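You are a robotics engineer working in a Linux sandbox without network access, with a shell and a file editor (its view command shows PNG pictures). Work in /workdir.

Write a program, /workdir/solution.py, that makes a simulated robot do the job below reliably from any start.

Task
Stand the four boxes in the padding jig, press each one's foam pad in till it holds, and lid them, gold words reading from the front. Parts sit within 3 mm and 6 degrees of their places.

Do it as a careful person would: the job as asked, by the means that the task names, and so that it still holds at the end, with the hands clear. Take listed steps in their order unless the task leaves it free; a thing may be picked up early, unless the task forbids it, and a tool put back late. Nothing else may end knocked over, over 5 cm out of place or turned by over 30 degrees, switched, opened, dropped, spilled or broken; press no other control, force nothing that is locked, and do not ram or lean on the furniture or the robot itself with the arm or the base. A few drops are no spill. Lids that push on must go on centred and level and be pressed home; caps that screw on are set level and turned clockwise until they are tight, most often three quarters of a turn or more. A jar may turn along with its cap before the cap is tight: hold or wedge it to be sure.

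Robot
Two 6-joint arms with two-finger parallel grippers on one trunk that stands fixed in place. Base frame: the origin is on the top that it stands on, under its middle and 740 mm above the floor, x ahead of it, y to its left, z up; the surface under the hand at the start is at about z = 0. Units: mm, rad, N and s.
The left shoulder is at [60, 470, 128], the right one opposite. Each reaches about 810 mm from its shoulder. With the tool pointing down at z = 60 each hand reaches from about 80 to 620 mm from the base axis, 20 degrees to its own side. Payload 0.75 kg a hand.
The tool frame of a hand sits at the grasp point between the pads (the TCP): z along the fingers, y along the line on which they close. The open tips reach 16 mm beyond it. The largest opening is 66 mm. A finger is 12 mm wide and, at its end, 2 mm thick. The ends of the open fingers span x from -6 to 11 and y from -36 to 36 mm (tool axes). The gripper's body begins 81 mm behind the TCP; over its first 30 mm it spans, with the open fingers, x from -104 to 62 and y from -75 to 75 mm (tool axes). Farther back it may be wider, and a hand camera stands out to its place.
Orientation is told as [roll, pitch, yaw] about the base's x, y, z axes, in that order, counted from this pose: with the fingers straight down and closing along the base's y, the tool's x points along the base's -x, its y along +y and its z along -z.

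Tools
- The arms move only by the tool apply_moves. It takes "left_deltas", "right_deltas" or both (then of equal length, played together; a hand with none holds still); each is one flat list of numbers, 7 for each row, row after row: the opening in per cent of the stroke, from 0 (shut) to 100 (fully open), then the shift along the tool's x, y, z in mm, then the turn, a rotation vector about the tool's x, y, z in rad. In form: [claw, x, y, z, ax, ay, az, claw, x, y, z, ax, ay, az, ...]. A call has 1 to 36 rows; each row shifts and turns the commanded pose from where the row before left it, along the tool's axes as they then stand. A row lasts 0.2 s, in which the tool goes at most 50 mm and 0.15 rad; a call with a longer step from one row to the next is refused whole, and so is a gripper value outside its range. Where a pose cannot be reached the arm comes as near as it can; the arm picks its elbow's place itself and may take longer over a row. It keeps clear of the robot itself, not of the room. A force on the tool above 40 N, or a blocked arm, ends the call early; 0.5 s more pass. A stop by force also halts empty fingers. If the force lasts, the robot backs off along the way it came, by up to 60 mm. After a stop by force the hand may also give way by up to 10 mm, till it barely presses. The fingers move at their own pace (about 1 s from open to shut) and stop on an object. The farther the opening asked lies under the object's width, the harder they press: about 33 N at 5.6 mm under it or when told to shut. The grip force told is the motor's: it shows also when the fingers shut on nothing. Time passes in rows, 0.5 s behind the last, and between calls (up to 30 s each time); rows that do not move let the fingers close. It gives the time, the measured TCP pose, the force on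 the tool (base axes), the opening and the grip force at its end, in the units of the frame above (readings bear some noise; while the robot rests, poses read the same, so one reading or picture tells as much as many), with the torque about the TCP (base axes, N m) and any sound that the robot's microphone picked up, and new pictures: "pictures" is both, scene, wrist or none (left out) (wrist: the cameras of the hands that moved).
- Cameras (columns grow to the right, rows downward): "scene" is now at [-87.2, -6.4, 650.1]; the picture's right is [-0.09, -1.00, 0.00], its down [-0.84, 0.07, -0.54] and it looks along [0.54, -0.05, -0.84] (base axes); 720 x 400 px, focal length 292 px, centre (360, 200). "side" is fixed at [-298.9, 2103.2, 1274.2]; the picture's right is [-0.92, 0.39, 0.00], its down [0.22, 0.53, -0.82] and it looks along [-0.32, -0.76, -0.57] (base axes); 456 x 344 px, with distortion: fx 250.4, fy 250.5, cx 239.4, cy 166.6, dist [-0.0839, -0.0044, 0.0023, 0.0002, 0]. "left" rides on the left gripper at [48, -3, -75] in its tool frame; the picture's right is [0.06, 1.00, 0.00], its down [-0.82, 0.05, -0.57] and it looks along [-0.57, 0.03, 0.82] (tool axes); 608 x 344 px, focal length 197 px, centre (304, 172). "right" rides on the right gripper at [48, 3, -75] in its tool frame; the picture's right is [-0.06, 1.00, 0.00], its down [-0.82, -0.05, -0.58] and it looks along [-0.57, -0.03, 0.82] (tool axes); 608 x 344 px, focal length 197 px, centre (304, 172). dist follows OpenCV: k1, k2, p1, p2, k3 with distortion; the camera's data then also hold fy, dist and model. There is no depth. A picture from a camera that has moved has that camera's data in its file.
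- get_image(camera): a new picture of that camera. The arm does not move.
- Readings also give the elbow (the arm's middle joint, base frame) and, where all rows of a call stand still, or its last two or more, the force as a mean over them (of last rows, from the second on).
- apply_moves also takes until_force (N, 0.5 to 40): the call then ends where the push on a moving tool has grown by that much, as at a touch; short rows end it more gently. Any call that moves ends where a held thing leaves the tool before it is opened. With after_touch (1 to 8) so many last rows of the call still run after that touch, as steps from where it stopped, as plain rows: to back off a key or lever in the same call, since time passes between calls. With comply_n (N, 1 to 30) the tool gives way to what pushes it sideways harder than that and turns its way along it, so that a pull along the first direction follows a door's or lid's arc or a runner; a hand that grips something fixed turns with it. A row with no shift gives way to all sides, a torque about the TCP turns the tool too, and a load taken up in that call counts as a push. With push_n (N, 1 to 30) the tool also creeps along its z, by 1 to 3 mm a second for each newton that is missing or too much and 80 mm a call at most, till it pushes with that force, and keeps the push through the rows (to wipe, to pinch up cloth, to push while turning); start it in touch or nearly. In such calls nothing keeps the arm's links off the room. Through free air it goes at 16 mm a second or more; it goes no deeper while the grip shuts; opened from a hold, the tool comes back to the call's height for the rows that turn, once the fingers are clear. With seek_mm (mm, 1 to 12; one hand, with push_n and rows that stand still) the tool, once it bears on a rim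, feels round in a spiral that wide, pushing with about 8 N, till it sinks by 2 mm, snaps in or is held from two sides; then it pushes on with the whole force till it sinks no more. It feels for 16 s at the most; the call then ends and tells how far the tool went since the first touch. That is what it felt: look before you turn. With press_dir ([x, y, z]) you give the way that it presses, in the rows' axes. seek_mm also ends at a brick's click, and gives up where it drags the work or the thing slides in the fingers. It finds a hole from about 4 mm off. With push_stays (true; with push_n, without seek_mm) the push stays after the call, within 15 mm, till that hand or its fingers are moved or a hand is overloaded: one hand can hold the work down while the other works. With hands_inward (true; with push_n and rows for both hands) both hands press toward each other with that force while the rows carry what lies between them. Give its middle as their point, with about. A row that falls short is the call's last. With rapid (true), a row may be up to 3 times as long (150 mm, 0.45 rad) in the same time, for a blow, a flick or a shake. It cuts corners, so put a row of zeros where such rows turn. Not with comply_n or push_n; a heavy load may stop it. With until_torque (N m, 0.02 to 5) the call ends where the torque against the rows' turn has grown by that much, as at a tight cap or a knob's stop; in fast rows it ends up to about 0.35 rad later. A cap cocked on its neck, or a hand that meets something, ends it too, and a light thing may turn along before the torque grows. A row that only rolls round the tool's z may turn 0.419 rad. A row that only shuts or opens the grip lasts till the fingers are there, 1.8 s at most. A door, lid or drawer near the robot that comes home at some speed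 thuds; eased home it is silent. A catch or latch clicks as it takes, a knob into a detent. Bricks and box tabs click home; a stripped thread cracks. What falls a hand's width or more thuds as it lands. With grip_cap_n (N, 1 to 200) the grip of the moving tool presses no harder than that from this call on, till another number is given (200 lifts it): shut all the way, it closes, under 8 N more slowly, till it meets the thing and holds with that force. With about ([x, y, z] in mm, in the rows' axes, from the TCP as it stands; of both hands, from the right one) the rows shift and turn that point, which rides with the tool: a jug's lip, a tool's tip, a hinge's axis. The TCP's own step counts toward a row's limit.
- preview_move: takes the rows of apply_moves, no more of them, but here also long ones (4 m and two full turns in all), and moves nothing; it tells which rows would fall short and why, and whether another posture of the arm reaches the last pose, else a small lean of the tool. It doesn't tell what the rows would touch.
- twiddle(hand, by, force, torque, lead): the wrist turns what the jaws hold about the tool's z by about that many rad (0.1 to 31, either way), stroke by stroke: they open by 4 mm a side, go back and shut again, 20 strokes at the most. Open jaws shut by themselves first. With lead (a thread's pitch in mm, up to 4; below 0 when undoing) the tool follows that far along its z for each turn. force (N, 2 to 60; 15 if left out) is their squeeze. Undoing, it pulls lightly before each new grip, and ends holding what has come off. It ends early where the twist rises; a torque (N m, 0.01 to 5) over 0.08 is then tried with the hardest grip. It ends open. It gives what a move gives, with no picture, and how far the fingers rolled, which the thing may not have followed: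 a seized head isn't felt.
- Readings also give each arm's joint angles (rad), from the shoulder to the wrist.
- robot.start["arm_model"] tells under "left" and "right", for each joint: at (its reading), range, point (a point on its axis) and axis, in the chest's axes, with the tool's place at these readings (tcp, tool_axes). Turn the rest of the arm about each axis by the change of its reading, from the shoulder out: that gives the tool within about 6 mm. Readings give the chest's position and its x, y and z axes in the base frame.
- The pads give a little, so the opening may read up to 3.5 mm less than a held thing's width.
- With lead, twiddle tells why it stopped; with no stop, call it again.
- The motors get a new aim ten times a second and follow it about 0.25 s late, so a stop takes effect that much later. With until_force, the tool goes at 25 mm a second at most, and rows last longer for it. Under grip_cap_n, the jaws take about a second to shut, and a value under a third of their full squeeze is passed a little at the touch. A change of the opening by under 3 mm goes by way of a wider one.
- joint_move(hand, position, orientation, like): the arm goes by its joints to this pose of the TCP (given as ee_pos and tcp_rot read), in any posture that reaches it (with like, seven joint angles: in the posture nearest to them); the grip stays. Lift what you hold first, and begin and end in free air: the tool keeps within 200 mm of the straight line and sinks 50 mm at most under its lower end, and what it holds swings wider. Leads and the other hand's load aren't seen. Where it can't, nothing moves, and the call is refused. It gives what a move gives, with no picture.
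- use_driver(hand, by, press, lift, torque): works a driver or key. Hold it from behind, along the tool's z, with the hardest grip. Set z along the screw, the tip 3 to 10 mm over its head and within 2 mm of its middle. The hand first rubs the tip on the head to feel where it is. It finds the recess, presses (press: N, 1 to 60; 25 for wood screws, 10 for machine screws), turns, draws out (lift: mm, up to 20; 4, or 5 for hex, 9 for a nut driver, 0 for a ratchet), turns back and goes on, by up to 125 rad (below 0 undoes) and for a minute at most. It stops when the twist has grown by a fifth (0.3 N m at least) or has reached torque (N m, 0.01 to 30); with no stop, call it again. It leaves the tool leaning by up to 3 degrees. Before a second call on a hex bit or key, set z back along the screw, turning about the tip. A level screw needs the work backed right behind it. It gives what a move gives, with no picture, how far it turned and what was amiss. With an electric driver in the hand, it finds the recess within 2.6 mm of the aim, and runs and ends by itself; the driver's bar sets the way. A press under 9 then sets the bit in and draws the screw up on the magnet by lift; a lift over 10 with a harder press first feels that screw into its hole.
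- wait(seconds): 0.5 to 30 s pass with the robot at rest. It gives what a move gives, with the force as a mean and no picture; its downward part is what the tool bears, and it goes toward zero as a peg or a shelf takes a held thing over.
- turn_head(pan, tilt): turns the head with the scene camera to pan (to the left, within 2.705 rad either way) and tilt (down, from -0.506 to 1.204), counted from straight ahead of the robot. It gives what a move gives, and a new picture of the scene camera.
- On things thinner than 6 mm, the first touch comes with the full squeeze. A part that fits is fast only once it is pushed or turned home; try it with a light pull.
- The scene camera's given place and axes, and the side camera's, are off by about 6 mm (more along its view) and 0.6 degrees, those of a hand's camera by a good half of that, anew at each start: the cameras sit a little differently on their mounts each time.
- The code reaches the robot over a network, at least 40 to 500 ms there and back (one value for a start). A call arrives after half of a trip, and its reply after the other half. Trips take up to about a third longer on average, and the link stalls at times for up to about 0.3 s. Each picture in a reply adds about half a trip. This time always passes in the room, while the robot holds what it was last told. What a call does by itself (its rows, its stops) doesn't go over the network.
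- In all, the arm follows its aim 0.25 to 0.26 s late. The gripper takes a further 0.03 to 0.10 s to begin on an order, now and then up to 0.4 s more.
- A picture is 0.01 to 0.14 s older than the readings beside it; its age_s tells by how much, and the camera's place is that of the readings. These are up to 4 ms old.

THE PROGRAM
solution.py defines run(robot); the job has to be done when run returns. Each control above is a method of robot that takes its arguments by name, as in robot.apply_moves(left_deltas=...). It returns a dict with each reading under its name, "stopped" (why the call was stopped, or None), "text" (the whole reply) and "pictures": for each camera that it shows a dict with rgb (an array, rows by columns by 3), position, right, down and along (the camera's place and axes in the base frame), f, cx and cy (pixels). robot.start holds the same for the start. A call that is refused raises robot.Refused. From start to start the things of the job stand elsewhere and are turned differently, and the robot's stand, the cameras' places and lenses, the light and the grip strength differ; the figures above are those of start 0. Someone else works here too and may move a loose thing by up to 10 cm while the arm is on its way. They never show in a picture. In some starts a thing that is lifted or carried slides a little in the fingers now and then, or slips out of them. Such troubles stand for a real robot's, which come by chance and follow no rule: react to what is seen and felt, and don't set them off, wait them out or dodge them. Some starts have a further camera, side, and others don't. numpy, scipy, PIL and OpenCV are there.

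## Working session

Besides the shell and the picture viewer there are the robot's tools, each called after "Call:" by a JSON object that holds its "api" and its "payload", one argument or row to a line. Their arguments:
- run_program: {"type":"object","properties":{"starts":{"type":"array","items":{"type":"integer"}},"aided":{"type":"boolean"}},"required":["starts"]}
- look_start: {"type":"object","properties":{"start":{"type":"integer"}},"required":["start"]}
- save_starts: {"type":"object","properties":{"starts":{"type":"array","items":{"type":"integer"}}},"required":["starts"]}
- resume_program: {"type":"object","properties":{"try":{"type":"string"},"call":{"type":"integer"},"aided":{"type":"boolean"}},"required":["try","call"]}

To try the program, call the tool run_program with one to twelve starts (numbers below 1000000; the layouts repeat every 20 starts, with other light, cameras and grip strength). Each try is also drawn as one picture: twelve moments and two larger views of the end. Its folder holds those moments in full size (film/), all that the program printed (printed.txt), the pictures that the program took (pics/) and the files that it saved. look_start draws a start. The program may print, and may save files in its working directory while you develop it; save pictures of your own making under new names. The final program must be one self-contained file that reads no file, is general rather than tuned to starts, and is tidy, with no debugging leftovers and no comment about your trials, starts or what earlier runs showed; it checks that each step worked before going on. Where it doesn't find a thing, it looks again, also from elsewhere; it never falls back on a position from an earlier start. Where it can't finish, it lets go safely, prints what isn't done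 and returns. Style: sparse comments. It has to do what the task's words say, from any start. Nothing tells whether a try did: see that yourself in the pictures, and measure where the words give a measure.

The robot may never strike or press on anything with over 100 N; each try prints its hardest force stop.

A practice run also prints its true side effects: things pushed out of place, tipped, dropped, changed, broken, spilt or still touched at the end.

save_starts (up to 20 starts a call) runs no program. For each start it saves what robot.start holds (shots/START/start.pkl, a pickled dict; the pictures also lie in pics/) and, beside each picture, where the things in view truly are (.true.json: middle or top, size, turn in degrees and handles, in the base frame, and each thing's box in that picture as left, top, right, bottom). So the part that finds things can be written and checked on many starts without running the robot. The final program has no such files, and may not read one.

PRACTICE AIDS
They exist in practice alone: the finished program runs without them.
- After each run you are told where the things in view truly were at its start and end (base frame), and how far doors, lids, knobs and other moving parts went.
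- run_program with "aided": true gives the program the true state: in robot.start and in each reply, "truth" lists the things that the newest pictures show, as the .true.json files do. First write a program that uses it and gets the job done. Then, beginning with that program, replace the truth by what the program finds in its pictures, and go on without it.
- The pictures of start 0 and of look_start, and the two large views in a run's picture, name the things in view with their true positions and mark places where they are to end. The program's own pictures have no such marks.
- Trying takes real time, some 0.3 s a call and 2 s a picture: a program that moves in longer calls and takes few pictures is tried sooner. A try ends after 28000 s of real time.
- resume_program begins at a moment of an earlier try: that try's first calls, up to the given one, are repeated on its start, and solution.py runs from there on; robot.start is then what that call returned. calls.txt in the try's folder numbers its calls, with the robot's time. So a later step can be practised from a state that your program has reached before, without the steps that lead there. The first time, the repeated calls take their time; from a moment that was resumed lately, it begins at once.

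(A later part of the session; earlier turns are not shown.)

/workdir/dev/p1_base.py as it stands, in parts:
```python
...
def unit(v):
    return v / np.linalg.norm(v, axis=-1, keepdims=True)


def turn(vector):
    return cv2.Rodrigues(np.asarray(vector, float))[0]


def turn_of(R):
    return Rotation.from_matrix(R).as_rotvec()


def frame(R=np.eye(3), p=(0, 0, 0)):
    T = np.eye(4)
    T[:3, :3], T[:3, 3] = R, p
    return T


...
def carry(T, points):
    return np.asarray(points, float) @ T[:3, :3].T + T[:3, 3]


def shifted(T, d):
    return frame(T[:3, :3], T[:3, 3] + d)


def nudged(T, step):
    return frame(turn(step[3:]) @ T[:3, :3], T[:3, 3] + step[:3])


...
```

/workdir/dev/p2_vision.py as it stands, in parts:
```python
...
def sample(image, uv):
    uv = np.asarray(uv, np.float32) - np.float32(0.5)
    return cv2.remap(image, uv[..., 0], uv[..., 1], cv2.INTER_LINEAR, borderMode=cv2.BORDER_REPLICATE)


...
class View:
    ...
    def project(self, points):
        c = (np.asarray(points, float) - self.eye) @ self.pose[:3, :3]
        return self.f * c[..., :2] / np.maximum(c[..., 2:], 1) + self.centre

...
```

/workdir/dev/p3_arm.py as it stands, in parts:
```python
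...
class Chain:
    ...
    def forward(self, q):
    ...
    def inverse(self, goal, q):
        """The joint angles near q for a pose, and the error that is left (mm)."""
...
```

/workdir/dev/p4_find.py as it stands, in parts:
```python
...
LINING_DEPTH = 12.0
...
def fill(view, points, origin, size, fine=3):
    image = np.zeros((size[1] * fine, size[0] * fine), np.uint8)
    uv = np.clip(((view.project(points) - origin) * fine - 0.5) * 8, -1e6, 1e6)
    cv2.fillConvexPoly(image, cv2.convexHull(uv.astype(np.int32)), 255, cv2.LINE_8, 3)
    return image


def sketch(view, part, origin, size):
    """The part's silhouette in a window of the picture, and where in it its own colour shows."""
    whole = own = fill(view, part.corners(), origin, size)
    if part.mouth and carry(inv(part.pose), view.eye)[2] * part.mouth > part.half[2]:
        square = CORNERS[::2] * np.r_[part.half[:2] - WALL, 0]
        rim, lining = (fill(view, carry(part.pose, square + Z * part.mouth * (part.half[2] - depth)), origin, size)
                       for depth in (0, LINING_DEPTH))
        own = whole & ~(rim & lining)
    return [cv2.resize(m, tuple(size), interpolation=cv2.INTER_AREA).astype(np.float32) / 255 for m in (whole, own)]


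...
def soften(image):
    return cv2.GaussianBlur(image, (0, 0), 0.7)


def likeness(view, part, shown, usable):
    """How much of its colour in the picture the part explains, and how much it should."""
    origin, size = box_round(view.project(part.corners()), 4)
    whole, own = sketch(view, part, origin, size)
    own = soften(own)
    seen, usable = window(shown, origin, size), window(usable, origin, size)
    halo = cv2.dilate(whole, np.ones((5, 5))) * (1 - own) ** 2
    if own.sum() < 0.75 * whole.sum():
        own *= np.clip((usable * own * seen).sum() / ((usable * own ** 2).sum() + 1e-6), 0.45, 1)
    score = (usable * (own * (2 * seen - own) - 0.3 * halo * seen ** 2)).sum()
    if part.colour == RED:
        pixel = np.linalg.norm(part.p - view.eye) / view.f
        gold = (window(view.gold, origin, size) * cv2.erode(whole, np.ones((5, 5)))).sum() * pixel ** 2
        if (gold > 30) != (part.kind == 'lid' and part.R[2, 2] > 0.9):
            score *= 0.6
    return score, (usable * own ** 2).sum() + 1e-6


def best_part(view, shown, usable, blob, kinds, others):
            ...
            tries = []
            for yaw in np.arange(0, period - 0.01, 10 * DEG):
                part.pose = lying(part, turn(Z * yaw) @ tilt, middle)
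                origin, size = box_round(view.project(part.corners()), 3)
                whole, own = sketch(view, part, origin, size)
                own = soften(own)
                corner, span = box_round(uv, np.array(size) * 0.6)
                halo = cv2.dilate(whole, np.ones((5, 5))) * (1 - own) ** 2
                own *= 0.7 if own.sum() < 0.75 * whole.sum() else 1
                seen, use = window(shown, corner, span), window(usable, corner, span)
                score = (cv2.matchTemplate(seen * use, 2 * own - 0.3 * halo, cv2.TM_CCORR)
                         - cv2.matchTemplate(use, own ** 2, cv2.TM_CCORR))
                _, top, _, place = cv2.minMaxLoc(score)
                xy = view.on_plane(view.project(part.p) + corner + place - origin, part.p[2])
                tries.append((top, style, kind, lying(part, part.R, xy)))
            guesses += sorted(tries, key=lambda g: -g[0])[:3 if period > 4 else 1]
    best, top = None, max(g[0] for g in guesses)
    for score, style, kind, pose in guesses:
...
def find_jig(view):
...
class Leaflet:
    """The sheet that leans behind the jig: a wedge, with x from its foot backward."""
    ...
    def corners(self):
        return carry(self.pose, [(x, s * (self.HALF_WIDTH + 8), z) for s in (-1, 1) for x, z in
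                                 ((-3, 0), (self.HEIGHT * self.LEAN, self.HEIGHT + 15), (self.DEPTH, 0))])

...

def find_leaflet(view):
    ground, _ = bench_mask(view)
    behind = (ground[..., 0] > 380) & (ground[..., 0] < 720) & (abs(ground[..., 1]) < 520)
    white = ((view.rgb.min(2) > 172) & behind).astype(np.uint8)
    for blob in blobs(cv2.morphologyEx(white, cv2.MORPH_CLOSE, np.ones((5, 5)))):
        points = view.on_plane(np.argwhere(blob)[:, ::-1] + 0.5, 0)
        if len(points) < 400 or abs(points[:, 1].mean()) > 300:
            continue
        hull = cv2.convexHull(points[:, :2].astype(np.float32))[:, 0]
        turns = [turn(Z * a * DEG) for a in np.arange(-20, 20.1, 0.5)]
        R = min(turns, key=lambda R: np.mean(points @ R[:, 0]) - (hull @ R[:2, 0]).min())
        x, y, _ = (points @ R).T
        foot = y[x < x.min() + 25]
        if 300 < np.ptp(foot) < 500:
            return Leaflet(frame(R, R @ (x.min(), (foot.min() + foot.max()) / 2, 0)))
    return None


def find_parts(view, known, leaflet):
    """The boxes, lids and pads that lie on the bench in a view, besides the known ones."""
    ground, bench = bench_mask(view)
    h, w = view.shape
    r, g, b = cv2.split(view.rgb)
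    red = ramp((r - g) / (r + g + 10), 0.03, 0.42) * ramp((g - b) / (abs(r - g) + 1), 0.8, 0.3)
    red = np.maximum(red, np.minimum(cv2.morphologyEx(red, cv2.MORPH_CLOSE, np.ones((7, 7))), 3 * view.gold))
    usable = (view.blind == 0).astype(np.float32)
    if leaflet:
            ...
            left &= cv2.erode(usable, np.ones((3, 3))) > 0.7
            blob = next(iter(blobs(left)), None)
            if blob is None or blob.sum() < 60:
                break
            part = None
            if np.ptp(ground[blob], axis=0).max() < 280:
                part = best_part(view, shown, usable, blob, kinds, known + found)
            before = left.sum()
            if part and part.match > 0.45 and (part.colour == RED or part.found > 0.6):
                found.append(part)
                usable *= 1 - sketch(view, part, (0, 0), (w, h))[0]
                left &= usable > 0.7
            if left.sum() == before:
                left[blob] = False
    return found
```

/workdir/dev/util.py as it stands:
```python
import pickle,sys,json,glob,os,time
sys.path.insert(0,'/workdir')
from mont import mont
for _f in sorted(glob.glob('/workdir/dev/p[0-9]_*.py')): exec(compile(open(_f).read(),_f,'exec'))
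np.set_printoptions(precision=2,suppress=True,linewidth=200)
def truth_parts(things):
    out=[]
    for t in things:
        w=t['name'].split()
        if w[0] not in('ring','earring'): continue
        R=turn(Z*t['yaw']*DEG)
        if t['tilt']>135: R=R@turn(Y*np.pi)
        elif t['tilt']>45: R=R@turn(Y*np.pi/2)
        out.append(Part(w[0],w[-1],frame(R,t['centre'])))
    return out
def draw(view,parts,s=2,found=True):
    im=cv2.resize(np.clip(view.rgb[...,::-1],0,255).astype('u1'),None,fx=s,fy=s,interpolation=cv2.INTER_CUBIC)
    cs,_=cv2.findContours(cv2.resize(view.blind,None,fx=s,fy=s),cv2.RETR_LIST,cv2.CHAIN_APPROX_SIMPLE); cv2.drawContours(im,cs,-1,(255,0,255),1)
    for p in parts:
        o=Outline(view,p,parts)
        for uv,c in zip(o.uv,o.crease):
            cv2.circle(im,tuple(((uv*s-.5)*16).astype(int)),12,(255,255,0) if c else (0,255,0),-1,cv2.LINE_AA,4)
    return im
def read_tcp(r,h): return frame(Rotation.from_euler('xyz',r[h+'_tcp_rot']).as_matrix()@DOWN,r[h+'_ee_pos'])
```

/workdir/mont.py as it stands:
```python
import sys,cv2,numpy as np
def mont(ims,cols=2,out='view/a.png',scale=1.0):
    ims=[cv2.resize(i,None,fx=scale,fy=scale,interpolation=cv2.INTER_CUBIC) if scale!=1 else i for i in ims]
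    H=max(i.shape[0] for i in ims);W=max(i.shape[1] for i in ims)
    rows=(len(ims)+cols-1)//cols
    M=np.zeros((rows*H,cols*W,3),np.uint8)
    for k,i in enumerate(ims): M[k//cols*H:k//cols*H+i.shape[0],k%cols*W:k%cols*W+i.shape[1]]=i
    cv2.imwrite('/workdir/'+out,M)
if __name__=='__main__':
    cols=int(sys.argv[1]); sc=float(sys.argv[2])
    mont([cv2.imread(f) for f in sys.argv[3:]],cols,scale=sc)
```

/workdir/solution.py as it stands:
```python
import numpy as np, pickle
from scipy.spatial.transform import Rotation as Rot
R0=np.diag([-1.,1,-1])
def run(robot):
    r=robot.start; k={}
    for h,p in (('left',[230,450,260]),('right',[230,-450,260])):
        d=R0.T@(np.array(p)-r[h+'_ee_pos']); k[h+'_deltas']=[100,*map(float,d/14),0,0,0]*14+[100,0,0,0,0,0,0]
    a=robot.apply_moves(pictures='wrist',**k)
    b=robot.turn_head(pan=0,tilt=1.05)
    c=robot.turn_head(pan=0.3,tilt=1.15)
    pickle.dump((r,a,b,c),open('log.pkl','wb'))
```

Call:
{"api": "run_program", "payload": {
  "starts": [20,21,22,23,24,25,26,27,28,29],
  "aided": true
}}

```text
start 20: the program ran to its end; ended at 6 s after 3 calls; force stops 0; side effects: none; picture: runs/004_start20/film.png
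truly, at the start (base frame, mm): ring box middle [138.0, 111.0, 17.0], turned -109.0 degrees; ring box lid middle [176.0, -97.0, 10.0], turned 91.0 degrees; ring box middle [235.0, 388.0, 17.0], turned -81.0 degrees; ring box lid middle [148.0, -273.0, 10.0], turned 0.0 degrees; earring box middle [362.0, 189.0, 14.0], turned -86.0 degrees; earring box lid middle [393.0, -210.0, 8.0], turned -91.0 degrees; earring box middle [365.0, 413.0, 25.0], turned 113.0 degrees; earring box lid middle [368.0, -337.0, 8.0], turned 115.0 degrees; ring pad middle [185.0, 234.0, 9.0], turned -121.0 degrees; ring pad middle [130.0, -26.0, 9.0], turned -97.0 degrees; earring pad middle [387.0, 314.0, 8.0], turned 30.0 degrees; earring pad middle [361.0, -114.0, 8.0], turned -91.0 degrees; leaflet middle [567.0, 129.0, 133.0], turned -98.0 degrees; clamp frame middle [334.0, 538.0, 16.0], turned 0.0 degrees; frame rest middle [334.0, 538.0, 6.0], turned -90.0 degrees
truly, at the end (base frame, mm): ring box middle [138.0, 111.0, 17.0], turned -109.0 degrees; ring box lid middle [176.0, -97.0, 10.0], turned 91.0 degrees; ring box middle [235.0, 388.0, 17.0], turned -81.0 degrees; ring box lid middle [148.0, -273.0, 10.0], turned 0.0 degrees; earring box middle [362.0, 189.0, 14.0], turned -86.0 degrees; earring box lid middle [393.0, -210.0, 8.0], turned -91.0 degrees; earring box middle [365.0, 413.0, 25.0], turned 113.0 degrees; earring box lid middle [368.0, -337.0, 8.0], turned 115.0 degrees; ring pad middle [185.0, 234.0, 9.0], turned -121.0 degrees; ring pad middle [130.0, -26.0, 9.0], turned -97.0 degrees; earring pad middle [387.0, 314.0, 8.0], turned 30.0 degrees; earring pad middle [361.0, -114.0, 8.0], turned -91.0 degrees; clamp frame middle [334.0, 538.0, 16.0], turned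 0.0 degrees; frame rest middle [334.0, 538.0, 6.0], turned -90.0 degrees; long divider middle [249.0, -633.0, 19.0], turned 0.0 degrees; spacer middle [249.0, 630.0, 11.0], turned -86.0 degrees

start 21: the program ran to its end; ended at 7 s after 3 calls; force stops 0; side effects: none; picture: runs/004_start21/film.png
truly, at the start (base frame, mm): ring box middle [168.0, 62.0, 17.0], turned -131.0 degrees; ring box lid middle [207.0, -287.0, 10.0], turned -89.0 degrees; ring box middle [256.0, 298.0, 17.0], turned -98.0 degrees; ring box lid middle [226.0, -435.0, 10.0], turned -25.0 degrees; earring box middle [446.0, 53.0, 14.0], turned -127.0 degrees; earring box lid middle [405.0, -320.0, 8.0], turned -87.0 degrees; earring box middle [386.0, 264.0, 25.0], turned 93.0 degrees; earring box lid middle [376.0, -412.0, 8.0], turned 84.0 degrees; ring pad middle [249.0, 154.0, 9.0], turned -108.0 degrees; ring pad middle [284.0, -204.0, 9.0], turned 50.0 degrees; earring pad middle [374.0, 155.0, 8.0], turned -87.0 degrees; earring pad middle [427.0, -205.0, 8.0], turned -130.0 degrees; leaflet middle [619.0, -172.0, 133.0], turned -88.0 degrees
truly, at the end (base frame, mm): ring box middle [168.0, 62.0, 17.0], turned -131.0 degrees; ring box lid middle [207.0, -287.0, 10.0], turned -89.0 degrees; ring box middle [256.0, 298.0, 17.0], turned -98.0 degrees; ring box lid middle [226.0, -435.0, 10.0], turned -25.0 degrees; earring box middle [446.0, 53.0, 14.0], turned -127.0 degrees; earring box lid middle [405.0, -320.0, 8.0], turned -87.0 degrees; earring box middle [386.0, 264.0, 25.0], turned 93.0 degrees; earring box lid middle [376.0, -412.0, 8.0], turned 84.0 degrees; ring pad middle [249.0, 154.0, 9.0], turned -108.0 degrees; ring pad middle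 [284.0, -204.0, 9.0], turned 50.0 degrees; earring pad middle [374.0, 155.0, 8.0], turned -87.0 degrees; earring pad middle [427.0, -205.0, 8.0], turned -130.0 degrees; spacer middle [249.0, 530.0, 11.0], turned -86.0 degrees; clamp frame middle [334.0, 438.0, 16.0], turned 0.0 degrees; frame rest middle [334.0, 438.0, 6.0], turned -90.0 degrees; thumb nut middle [319.0, 525.0, 7.0], turned 90.0 degrees

start 22: the program ran to its end; ended at 7 s after 3 calls; force stops 0; side effects: none; picture: runs/004_start22/film.png
truly, at the start (base frame, mm): ring box middle [148.0, 65.0, 17.0], turned -89.0 degrees; ring box lid middle [186.0, -312.0, 10.0], turned -120.0 degrees; ring box middle [161.0, 262.0, 17.0], turned -69.0 degrees; ring box lid middle [219.0, -427.0, 10.0], turned 41.0 degrees; earring box middle [350.0, 104.0, 14.0], turned -86.0 degrees; earring box lid middle [369.0, -317.0, 8.0], turned -84.0 degrees; earring box middle [478.0, 246.0, 25.0], turned 129.0 degrees; earring box lid middle [490.0, -414.0, 8.0], turned 65.0 degrees; ring pad middle [259.0, 199.0, 9.0], turned -100.0 degrees; ring pad middle [152.0, -202.0, 9.0], turned -70.0 degrees; earring pad middle [375.0, 221.0, 8.0], turned 63.0 degrees; earring pad middle [367.0, -227.0, 8.0], turned -76.0 degrees; leaflet middle [561.0, -70.0, 133.0], turned -96.0 degrees; clamp frame middle [334.0, 438.0, 16.0], turned 0.0 degrees; frame rest middle [334.0, 438.0, 6.0], turned -90.0 degrees
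truly, at the end (base frame, mm): ring box middle [148.0, 65.0, 17.0], turned -89.0 degrees; ring box lid middle [186.0, -312.0, 10.0], turned -120.0 degrees; ring box middle [161.0, 262.0, 17.0], turned -69.0 degrees; ring box lid middle [219.0, -427.0, 10.0], turned 41.0 degrees; earring box middle [350.0, 104.0, 14.0], turned -86.0 degrees; earring box lid middle [369.0, -317.0, 8.0], turned -84.0 degrees; earring box middle [478.0, 246.0, 25.0], turned 129.0 degrees; earring box lid middle [490.0, -414.0, 8.0], turned 65.0 degrees; ring pad middle [259.0, 199.0, 9.0], turned -100.0 degrees; ring pad middle [152.0, -202.0, 9.0], turned -70.0 degrees; earring pad middle [375.0, 221.0, 8.0], turned 63.0 degrees; earring pad middle [367.0, -227.0, 8.0], turned -76.0 degrees; spacer middle [249.0, 530.0, 11.0], turned -86.0 degrees; clamp frame middle [334.0, 438.0, 16.0], turned 0.0 degrees; frame rest middle [334.0, 438.0, 6.0], turned -90.0 degrees; thumb nut middle [319.0, 525.0, 7.0], turned 90.0 degrees

start 23: the program ran to its end; ended at 8 s after 3 calls; force stops 0; side effects: none; picture: runs/004_start23/film.png
truly, at the start (base frame, mm): ring box middle [211.0, 75.0, 17.0], turned -105.0 degrees; ring box lid middle [134.0, -265.0, 10.0], turned 92.0 degrees; ring box middle [145.0, 257.0, 17.0], turned -128.0 degrees; ring box lid middle [330.0, -331.0, 10.0], turned 24.0 degrees; earring box middle [376.0, 91.0, 14.0], turned -100.0 degrees; earring box lid middle [455.0, -296.0, 8.0], turned -99.0 degrees; earring box middle [354.0, 297.0, 25.0], turned 103.0 degrees; earring box lid middle [363.0, -433.0, 8.0], turned 73.0 degrees; ring pad middle [277.0, 156.0, 9.0], turned -84.0 degrees; ring pad middle [144.0, -108.0, 9.0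], turned -69.0 degrees; earring pad middle [368.0, 196.0, 8.0], turned -158.0 degrees; earring pad middle [376.0, -196.0, 8.0], turned -99.0 degrees; leaflet middle [544.0, -19.0, 133.0], turned -88.0 degrees; clamp frame middle [334.0, 438.0, 16.0], turned 0.0 degrees; frame rest middle [334.0, 438.0, 6.0], turned -90.0 degrees; thumb nut middle [319.0, 525.0, 7.0], turned 90.0 degrees
truly, at the end (base frame, mm): ring box middle [211.0, 75.0, 17.0], turned -105.0 degrees; ring box lid middle [134.0, -265.0, 10.0], turned 92.0 degrees; ring box middle [145.0, 257.0, 17.0], turned -128.0 degrees; ring box lid middle [330.0, -331.0, 10.0], turned 24.0 degrees; earring box middle [376.0, 91.0, 14.0], turned -100.0 degrees; earring box lid middle [455.0, -296.0, 8.0], turned -99.0 degrees; earring box middle [354.0, 297.0, 25.0], turned 103.0 degrees; earring box lid middle [363.0, -433.0, 8.0], turned 73.0 degrees; ring pad middle [277.0, 156.0, 9.0], turned -84.0 degrees; ring pad middle [144.0, -108.0, 9.0], turned -69.0 degrees; earring pad middle [368.0, 196.0, 8.0], turned -158.0 degrees; earring pad middle [376.0, -196.0, 8.0], turned -99.0 degrees; spacer middle [249.0, 530.0, 11.0], turned -86.0 degrees; clamp frame middle [334.0, 438.0, 16.0], turned 0.0 degrees; frame rest middle [334.0, 438.0, 6.0], turned -90.0 degrees; thumb nut middle [319.0, 525.0, 7.0], turned 90.0 degrees

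start 24: the program ran to its end; ended at 8 s after 3 calls; force stops 0; side effects: none; picture: runs/004_start24/film.png
truly, at the start (base frame, mm): 
truly, at the end (base frame, mm):

start 25: the program ran to its end; ended at 7 s after 3 calls; force stops 0; side effects: none; picture: runs/004_start25/film.png
truly, at the start (base frame, mm): ring box middle [231.0, 197.0, 17.0], turned -66.0 degrees; ring box lid middle [153.0, -75.0, 10.0], turned 167.0 degrees; ring box middle [161.0, 316.0, 17.0], turned -118.0 degrees; ring box lid middle [220.0, -332.0, 10.0], turned 71.0 degrees; earring box middle [388.0, 177.0, 14.0], turned 115.0 degrees; earring box lid middle [464.0, -194.0, 8.0], turned -87.0 degrees; earring box middle [422.0, 395.0, 25.0], turned 104.0 degrees; earring box lid middle [418.0, -301.0, 8.0], turned 88.0 degrees; ring pad middle [242.0, 291.0, 9.0], turned -81.0 degrees; ring pad middle [275.0, -137.0, 9.0], turned -70.0 degrees; earring pad middle [361.0, 264.0, 8.0], turned -86.0 degrees; earring pad middle [373.0, -111.0, 8.0], turned -77.0 degrees; leaflet middle [588.0, 86.0, 133.0], turned -100.0 degrees; clamp frame middle [334.0, 538.0, 16.0], turned 0.0 degrees; frame rest middle [334.0, 538.0, 6.0], turned -90.0 degrees
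truly, at the end (base frame, mm): ring box middle [231.0, 197.0, 17.0], turned -66.0 degrees; ring box lid middle [153.0, -75.0, 10.0], turned 167.0 degrees; ring box middle [161.0, 316.0, 17.0], turned -118.0 degrees; ring box lid middle [220.0, -332.0, 10.0], turned 71.0 degrees; earring box middle [388.0, 177.0, 14.0], turned 115.0 degrees; earring box lid middle [464.0, -194.0, 8.0], turned -87.0 degrees; earring box middle [422.0, 395.0, 25.0], turned 104.0 degrees; earring box lid middle [418.0, -301.0, 8.0], turned 88.0 degrees; ring pad middle [242.0, 291.0, 9.0], turned -81.0 degrees; ring pad middle [275.0, -137.0, 9.0], turned -70.0 degrees; earring pad middle [361.0, 264.0, 8.0], turned -86.0 degrees; earring pad middle [373.0, -111.0, 8.0], turned -77.0 degrees; clamp frame middle [334.0, 538.0, 16.0], turned 0.0 degrees; frame rest middle [334.0, 538.0, 6.0], turned -90.0 degrees; long divider middle [249.0, -633.0, 19.0], turned 0.0 degrees; spacer middle [249.0, 630.0, 11.0], turned -86.0 degrees

start 26: the program ran to its end; ended at 7 s after 3 calls; force stops 0; side effects: none; picture: runs/004_start26/film.png
truly, at the start (base frame, mm): 
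truly, at the end (base frame, mm):

start 27: the program ran to its end; ended at 7 s after 3 calls; force stops 0; side effects: none; picture: runs/004_start27/film.png
truly, at the start (base frame, mm): ring box middle [272.0, 104.0, 17.0], turned -89.0 degrees; ring box lid middle [162.0, -228.0, 10.0], turned -129.0 degrees; ring box middle [188.0, 282.0, 17.0], turned -77.0 degrees; ring box lid middle [321.0, -328.0, 10.0], turned 32.0 degrees; earring box middle [384.0, 61.0, 14.0], turned -92.0 degrees; earring box lid middle [438.0, -301.0, 8.0], turned -93.0 degrees; earring box middle [427.0, 306.0, 25.0], turned 88.0 degrees; earring box lid middle [428.0, -423.0, 8.0], turned 65.0 degrees; ring pad middle [154.0, 134.0, 9.0], turned -112.0 degrees; ring pad middle [262.0, -235.0, 9.0], turned -86.0 degrees; earring pad middle [347.0, 215.0, 8.0], turned -100.0 degrees; earring pad middle [363.0, -226.0, 8.0], turned -84.0 degrees; leaflet middle [563.0, 10.0, 133.0], turned -84.0 degrees; clamp frame middle [334.0, 438.0, 16.0], turned 0.0 degrees; frame rest middle [334.0, 438.0, 6.0], turned -90.0 degrees
truly, at the end (base frame, mm): ring box middle [272.0, 104.0, 17.0], turned -89.0 degrees; ring box lid middle [162.0, -228.0, 10.0], turned -129.0 degrees; ring box middle [188.0, 282.0, 17.0], turned -77.0 degrees; ring box lid middle [321.0, -328.0, 10.0], turned 32.0 degrees; earring box middle [384.0, 61.0, 14.0], turned -92.0 degrees; earring box lid middle [438.0, -301.0, 8.0], turned -93.0 degrees; earring box middle [427.0, 306.0, 25.0], turned 88.0 degrees; earring box lid middle [428.0, -423.0, 8.0], turned 65.0 degrees; ring pad middle [154.0, 134.0, 9.0], turned -112.0 degrees; ring pad middle [262.0, -235.0, 9.0], turned -86.0 degrees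; earring pad middle [347.0, 215.0, 8.0], turned -100.0 degrees; earring pad middle [363.0, -226.0, 8.0], turned -84.0 degrees; spacer middle [249.0, 530.0, 11.0], turned -86.0 degrees; clamp frame middle [334.0, 438.0, 16.0], turned 0.0 degrees; frame rest middle [334.0, 438.0, 6.0], turned -90.0 degrees; thumb nut middle [319.0, 525.0, 7.0], turned 90.0 degrees

start 28: the program ran to its end; ended at 6 s after 3 calls; force stops 0; side effects: none; picture: runs/004_start28/film.png
truly, at the start (base frame, mm): 
truly, at the end (base frame, mm):

start 29: the program ran to its end; ended at 6 s after 3 calls; force stops 0; side effects: none; picture: runs/004_start29/film.png
truly, at the start (base frame, mm): ring box middle [292.0, 199.0, 17.0], turned -117.0 degrees; ring box lid middle [142.0, -137.0, 10.0], turned -90.0 degrees; ring box middle [262.0, 383.0, 17.0], turned -140.0 degrees; ring box lid middle [195.0, -306.0, 10.0], turned 21.0 degrees; earring box middle [405.0, 208.0, 14.0], turned -95.0 degrees; earring box lid middle [444.0, -202.0, 8.0], turned -97.0 degrees; earring box middle [385.0, 404.0, 25.0], turned 101.0 degrees; earring box lid middle [358.0, -292.0, 8.0], turned 84.0 degrees; ring pad middle [141.0, 217.0, 9.0], turned -57.0 degrees; ring pad middle [311.0, -182.0, 9.0], turned -50.0 degrees; earring pad middle [344.0, 289.0, 8.0], turned -79.0 degrees; earring pad middle [344.0, -91.0, 8.0], turned -88.0 degrees; leaflet middle [578.0, 120.0, 133.0], turned -86.0 degrees; clamp frame middle [334.0, 538.0, 16.0], turned 0.0 degrees
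truly, at the end (base frame, mm): ring box middle [292.0, 199.0, 17.0], turned -117.0 degrees; ring box lid middle [142.0, -137.0, 10.0], turned -90.0 degrees; ring box middle [262.0, 383.0, 17.0], turned -140.0 degrees; ring box lid middle [195.0, -306.0, 10.0], turned 21.0 degrees; earring box middle [405.0, 208.0, 14.0], turned -95.0 degrees; earring box lid middle [444.0, -202.0, 8.0], turned -97.0 degrees; earring box middle [385.0, 404.0, 25.0], turned 101.0 degrees; earring box lid middle [358.0, -292.0, 8.0], turned 84.0 degrees; ring pad middle [141.0, 217.0, 9.0], turned -57.0 degrees; ring pad middle [311.0, -182.0, 9.0], turned -50.0 degrees; earring pad middle [344.0, 289.0, 8.0], turned -79.0 degrees; earring pad middle [344.0, -91.0, 8.0], turned -88.0 degrees; clamp frame middle [334.0, 538.0, 16.0], turned 0.0 degrees; frame rest middle [334.0, 538.0, 6.0], turned -90.0 degrees; long divider middle [249.0, -633.0, 19.0], turned 0.0 degrees; spacer middle [249.0, 630.0, 11.0], turned -86.0 degrees
```

```bash
cd /workdir
cd dev; cat > t4.py <<'E'
from util import *
ims=[]
for f in sys.argv[1:]:
  st,a,b,c=pickle.load(open(f+'/log.pkl','rb'))
  for r in (b,c):
    t=time.time(); v=View(r['pictures']['scene']); jig=find_jig(v)
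    if jig is None: print(f,'nojig'); continue
    lf=find_leaflet(v); ps=find_parts(v,[jig],lf)
    print(f[-7:],lf and (carry(lf.pose,(96,0,0)).round(),round(turn_of(lf.pose[:3,:3])[2]/DEG-90)),len(ps),round(time.time()-t,1), 'match %.2f found %.2f'%(min(p.match for p in ps),min(p.found for p in ps)))
    if r.get('truth'):
        tr=truth_parts(r['truth']); used=[]
        for q in tr:
            p=min(ps,key=lambda p:np.linalg.norm(p.p-q.p)); d=np.linalg.norm(p.p-q.p)
            if d<30: used.append(p)
            if d>22 or str(p)!=str(q) or abs(p.R[2,2]-q.R[2,2])>.3: print('   MISS',q,q.p,q.R[2],'->',p,p.p,p.R[2],round(p.match,2),round(p.found,2))
        for p in ps:
            if p not in used: print('   EXTRA',p,p.p,p.R[2],round(p.match,2),round(p.found,2))
    else: print('   ',' '.join(sorted(p.style[0]+p.kind+str(round(p.R[2,2])) for p in ps)))
    ims.append(draw(v,ps+[jig],1))
mont(ims[:4],2)
E
python3 t4.py ../runs/004_start2*
```

```text
start20 (array([557., 125.,   0.]), -98) 12 3.1 match 0.81 found 0.52
start20 (array([510., 144.,   0.]), -84) 12 3.2 match 0.77 found 0.48
start21 (array([ 618., -134.,    0.]), -89) 12 3.4 match 0.81 found 0.47
start21 (array([ 620., -189.,    0.]), -89) 12 3.3 match 0.80 found 0.71
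start22 (array([553., -69.,   0.]), -96) 12 3.0 match 0.77 found 0.29
   MISS earring box [350. 104.  14.] [0. 0. 1.] -> ring box [323.75 103.38  17.  ] [0. 0. 1.] 0.99 0.29
start22 (array([551., -70.,   0.]), -96) 12 3.2 match 0.79 found 0.46
start23 (array([537., -19.,   0.]), -88) 12 3.2 match 0.88 found 0.88
start23 (array([538., -22.,   0.]), -88) 12 2.8 match 0.87 found 0.72
start24 (array([599.,  11.,   0.]), -78) 12 2.5 match 0.86 found 0.52
    ebox0 ebox1 elid1 elid1 epad1 epad1 rbox-1 rbox1 rlid1 rlid1 rpad1 rpad1
start24 (array([598.,  10.,   0.]), -78) 12 2.6 match 0.84 found 0.51
    ebox0 ebox1 elid1 elid1 epad1 epad1 rbox-1 rbox1 rlid1 rlid1 rpad1 rpad1
start25 (array([598.,  81.,   0.]), -100) 12 3.0 match 0.84 found 0.50
start25 (array([599.,  83.,   0.]), -100) 12 2.8 match 0.82 found 0.51
start26 (array([586.,  -4.,   0.]), -86) 12 2.6 match 0.83 found 0.52
    ebox0 ebox1 elid1 elid1 epad1 epad1 rbox-1 rbox1 rlid1 rlid1 rpad1 rpad1
start26 (array([589.,  -4.,   0.]), -86) 12 2.6 match 0.85 found 0.50
    ebox0 ebox1 elid1 elid1 epad1 epad1 rbox-1 rbox1 rlid1 rlid1 rpad1 rpad1
start27 (array([578.,  15.,   0.]), -84) 13 2.7 match 0.51 found 0.52
   EXTRA earring pad [264.45 456.28   8.  ] [0. 0. 1.] 0.51 0.61
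start27 (array([580.,  14.,   0.]), -84) 12 2.6 match 0.85 found 0.52
start28 (array([563., 133.,   0.]), -86) 12 3.4 match 0.86 found 0.64
    ebox0 ebox1 elid1 elid1 epad1 epad1 rbox-1 rbox1 rlid1 rlid1 rpad1 rpad1
start28 (array([560., 130.,   0.]), -86) 12 2.9 match 0.87 found 0.57
    ebox0 ebox1 elid1 elid1 epad1 epad1 rbox-1 rbox1 rlid1 rlid1 rpad1 rpad1
start29 (array([584., 120.,   0.]), -86) 12 3.1 match 0.88 found 0.80
start29 (array([582., 119.,   0.]), -86) 12 3.0 match 0.86 found 0.94
```

View /workdir/view/a.png

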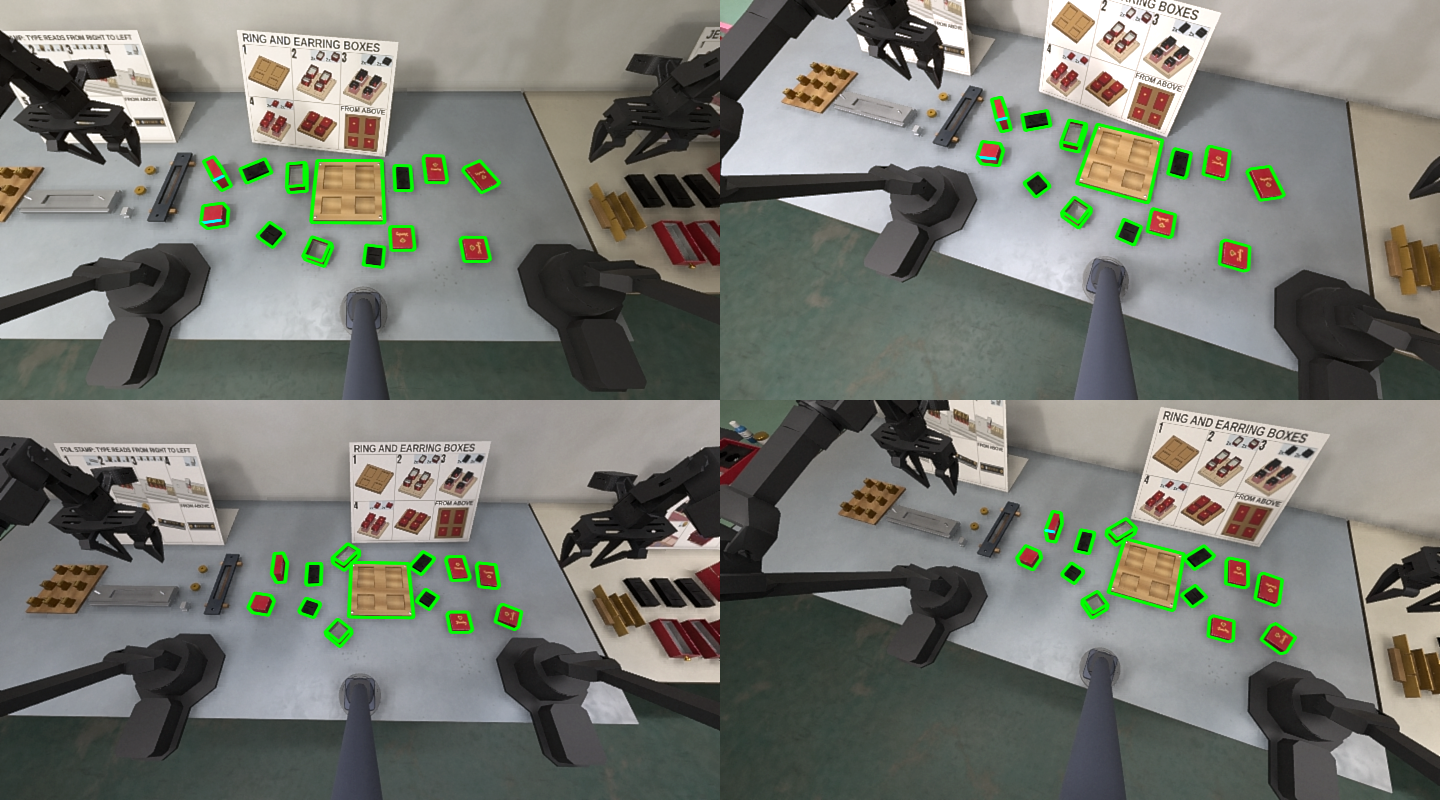

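```bash
cd /workdir/dev; python3 - <<'E'
s=open('p4_find.py').read()
s=s.replace("""        rim, lining = (fill(view, carry(part.pose, square + Z * part.mouth * (part.half[2] - depth)), origin, size)
                       for depth in (0, LINING_DEPTH))
        own = whole & ~(rim & lining)
""","""        rim, lining = (fill(view, carry(part.pose, square + Z * part.mouth * (part.half[2] - depth)), origin, size)
                       for depth in (0, LINING_DEPTH))
        face = fill(view, part.corners()[CORNERS[:, 2] == part.mouth], origin, size)
        own = np.where(face, 150, whole).astype(np.uint8) & ~(rim & lining)
""")
s=s.replace("own *= np.clip((usable * own * seen).sum() / ((usable * own ** 2).sum() + 1e-6), 0.45, 1)","own *= np.clip((usable * own * seen).sum() / ((usable * own ** 2).sum() + 1e-6), 0.7, 1.3)")
s=s.replace("""                own *= 0.7 if own.sum() < 0.75 * whole.sum() else 1
""","")
s=s.replace("part.match > 0.45 and","part.match > 0.55 and")
a=s.index('def find_leaflet'); b=s.index('def find_parts')
s=s[:a]+'''def find_leaflet(view):
    """Looks for the pale sheet's outline."""
    light = soften(view.rgb.min(2))
    w, h, lean = Leaflet.HALF_WIDTH, Leaflet.HEIGHT, Leaflet.LEAN
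    up = unit(np.array([lean, 0, 1]))
    rim = [(Y * y, up) for y in np.linspace(15 - w, w - 15, 16)]
    rim += [(np.array([z * lean, s * w, z]), -s * Y) for s in (-1, 1) for z in np.linspace(10, h - 10, 12)]
    points, inward = np.array(rim).transpose(1, 0, 2)
    places = np.stack(np.meshgrid(np.arange(380, 600, 4.0), np.arange(-300, 300, 5.0), [0]), -1).reshape(-1, 1, 3)
    best = 0.4, None
    for yaw in np.arange(-20, 20.1, 2) * DEG:
        R = turn(Z * yaw)
        inner, outer = (sample(light, view.project(places + (points + s * inward) @ R.T)) for s in (5, -7))
        score = np.clip((inner - outer) / 25, -1, 1).mean(1)
        if score.max() > best[0]:
            best = score.max(), Leaflet(frame(R, places[score.argmax(), 0]))
    return best[1]


'''+s[b:]
open('p4_find.py','w').write(s)
E
python3 t4.py ../runs/004_start2* | grep -v ebox0
cat > /workdir/solution.py <<'E'
import glob,pickle,sys
for _f in sorted(glob.glob('/workdir/dev/p[0-4]_*.py')): exec(compile(open(_f).read(),_f,'exec'))
def run(robot):
    h='left'; LOG=[]
    ch=Chain(robot.start['arm_model'][h],frame(np.eye(3),robot.start['chest position']))
    r=robot.joint_move(hand=h,position=[300,150,200],orientation=[0,0,0])
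    S={'cmd':frame(DOWN,[300,150,200])}
    def play(tag,poses,**k):
        rows=[]
        for T in poses:
            d=inv(S['cmd'])@T; rows+=[100,*d[:3,3],*turn_of(d[:3,:3])]; S['cmd']=T
        r=robot.apply_moves(left_deltas=[float(x) for x in rows],**k); LOG.append((tag,S['cmd'],r)); return r
    def line(A,B,n): return [nudged(A,gap(A,B)*(i+1)/n) for i in range(n)]
    q=np.array(r[h+'_joint angles'])[JOINTS]
    rng=np.random.default_rng(0)
    for base in ([355,-5,80],[270,85,80]):
        play('go',line(S['cmd'],frame(DOWN,np.add(base,[0,0,30])),10))
        for method in ('dir','dither'):
            for i in range(7):
                G=frame(turn(Z*rng.uniform(-1.5,1.5)*DEG)@DOWN,np.add(base,[*rng.uniform(-3,3,2),0]))
                q,_=ch.inverse(G,q); J=ch.forward(q)[1]
                s=np.sign(np.linalg.solve(J,[0,0,-1,0,0,0])); s[[0,3,5]]=1
                if method=='dir':
                    pre=nudged(G,-J@(s*np.array([15,45,40,20,25,35])*1e-3))
                    path=line(S['cmd'],pre,3)+[pre]+line(pre,G,4)
                else:
                    a=J@(s*np.array([14,32,32,16,20,25])*1e-3)
                    path=[nudged(G,-a*f) for f in (1,1,-.8,-.8,.62,.62,-.46,-.46,.32,.32,-.2,-.2,.1,.1,0)]
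                play(method,path,pictures='wrist')
                play(method+'down',line(G,shifted(G,-12*Z),4),pictures='wrist')
    pickle.dump((robot.start,LOG),open('log.pkl','wb'))
E
```

```text
start20 (array([555., 118.,   0.]), -100) 12 4.5 match 0.81 found 0.50
start20 (array([563., 118.,   0.]), -100) 12 4.4 match 0.76 found 0.46
start21 (array([ 620., -180.,    0.]), -90) 12 3.6 match 0.80 found 0.47
start21 (array([ 616., -182.,    0.]), -88) 12 3.1 match 0.80 found 0.71
start22 (array([555., -70.,   0.]), -96) 12 4.3 match 0.81 found 0.30
   MISS earring box [350. 104.  14.] [0. 0. 1.] -> ring box [324.76 104.13  17.  ] [0. 0. 1.] 0.93 0.3
start22 (array([555., -70.,   0.]), -96) 12 4.8 match 0.81 found 0.46
start23 (array([540., -15.,   0.]), -90) 12 4.4 match 0.88 found 0.90
start23 (array([544., -17.,   0.]), -88) 12 4.1 match 0.87 found 0.72
start24 (array([599.,  17.,   0.]), -80) 12 3.4 match 0.86 found 0.52
start24 (array([594.,  15.,   0.]), -78) 12 3.9 match 0.84 found 0.51
start25 (array([598.,  75.,   0.]), -102) 12 4.5 match 0.83 found 0.48
start25 (array([595.,  78.,   0.]), -100) 12 4.6 match 0.82 found 0.51
start26 (array([588.,  -2.,   0.]), -88) 12 4.4 match 0.83 found 0.52
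start26 (array([588.,  -2.,   0.]), -88) 12 3.7 match 0.85 found 0.50
start27 (array([575.,  18.,   0.]), -82) 12 4.4 match 0.88 found 0.52
start27 (array([575.,  15.,   0.]), -84) 12 3.6 match 0.85 found 0.52
start28 (array([568., 132.,   0.]), -86) 12 3.9 match 0.82 found 0.64
start28 (array([560., 127.,   0.]), -86) 12 3.5 match 0.83 found 0.55
start29 (array([584., 118.,   0.]), -88) 12 3.7 match 0.88 found 0.80
start29 (array([584., 118.,   0.]), -88) 12 4.0 match 0.86 found 0.94
```

Call:
{"api": "run_program", "payload": {
  "starts": [0]
}}

```text
start 0: the program crashed; ended at 33 s after 17 calls; force stops 0; side effects: none; picture: runs/005_start0/film.png
truly, at the start (base frame, mm): ring box middle [138.0, 111.0, 17.0], turned -109.0 degrees; ring box lid middle [176.0, -97.0, 10.0], turned 91.0 degrees; ring box middle [235.0, 388.0, 17.0], turned -81.0 degrees; ring box lid middle [148.0, -273.0, 10.0], turned 0.0 degrees; earring box middle [362.0, 189.0, 14.0], turned -86.0 degrees; earring box lid middle [393.0, -210.0, 8.0], turned -91.0 degrees; earring box middle [365.0, 413.0, 25.0], turned 113.0 degrees; earring box lid middle [368.0, -337.0, 8.0], turned 115.0 degrees; ring pad middle [185.0, 234.0, 9.0], turned -121.0 degrees; ring pad middle [130.0, -26.0, 9.0], turned -97.0 degrees; earring pad middle [387.0, 314.0, 8.0], turned 30.0 degrees; earring pad middle [361.0, -114.0, 8.0], turned -91.0 degrees; leaflet middle [567.0, 129.0, 133.0], turned -98.0 degrees; clamp frame middle [334.0, 538.0, 16.0], turned 0.0 degrees; frame rest middle [334.0, 538.0, 6.0], turned -90.0 degrees
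truly, at the end (base frame, mm): ring box middle [138.0, 111.0, 17.0], turned -109.0 degrees; ring box lid middle [176.0, -97.0, 10.0], turned 91.0 degrees; ring box middle [235.0, 388.0, 17.0], turned -81.0 degrees; ring box lid middle [148.0, -273.0, 10.0], turned 0.0 degrees; earring box middle [362.0, 189.0, 14.0], turned -86.0 degrees; earring box lid middle [393.0, -210.0, 8.0], turned -91.0 degrees; earring box middle [365.0, 413.0, 25.0], turned 113.0 degrees; earring box lid middle [368.0, -337.0, 8.0], turned 115.0 degrees; ring pad middle [185.0, 234.0, 9.0], turned -121.0 degrees; ring pad middle [130.0, -26.0, 9.0], turned -97.0 degrees; earring pad middle [387.0, 314.0, 8.0], turned 30.0 degrees; earring pad middle [361.0, -114.0, 8.0], turned -91.0 degrees; leaflet middle [567.0, 129.0, 133.0], turned -98.0 degrees
Traceback (most recent call last):
  File "solution.py", line 29, in run
    play(method,path,pictures='wrist')
    ~~~~^^^^^^^^^^^^^^^^^^^^^^^^^^^^^^
  File "solution.py", line 12, in play
    r=robot.apply_moves(left_deltas=[float(x) for x in rows],**k); LOG.append((tag,S['cmd'],r)); return r
Refused: row 3 steps farther than a row can; nothing moved
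```

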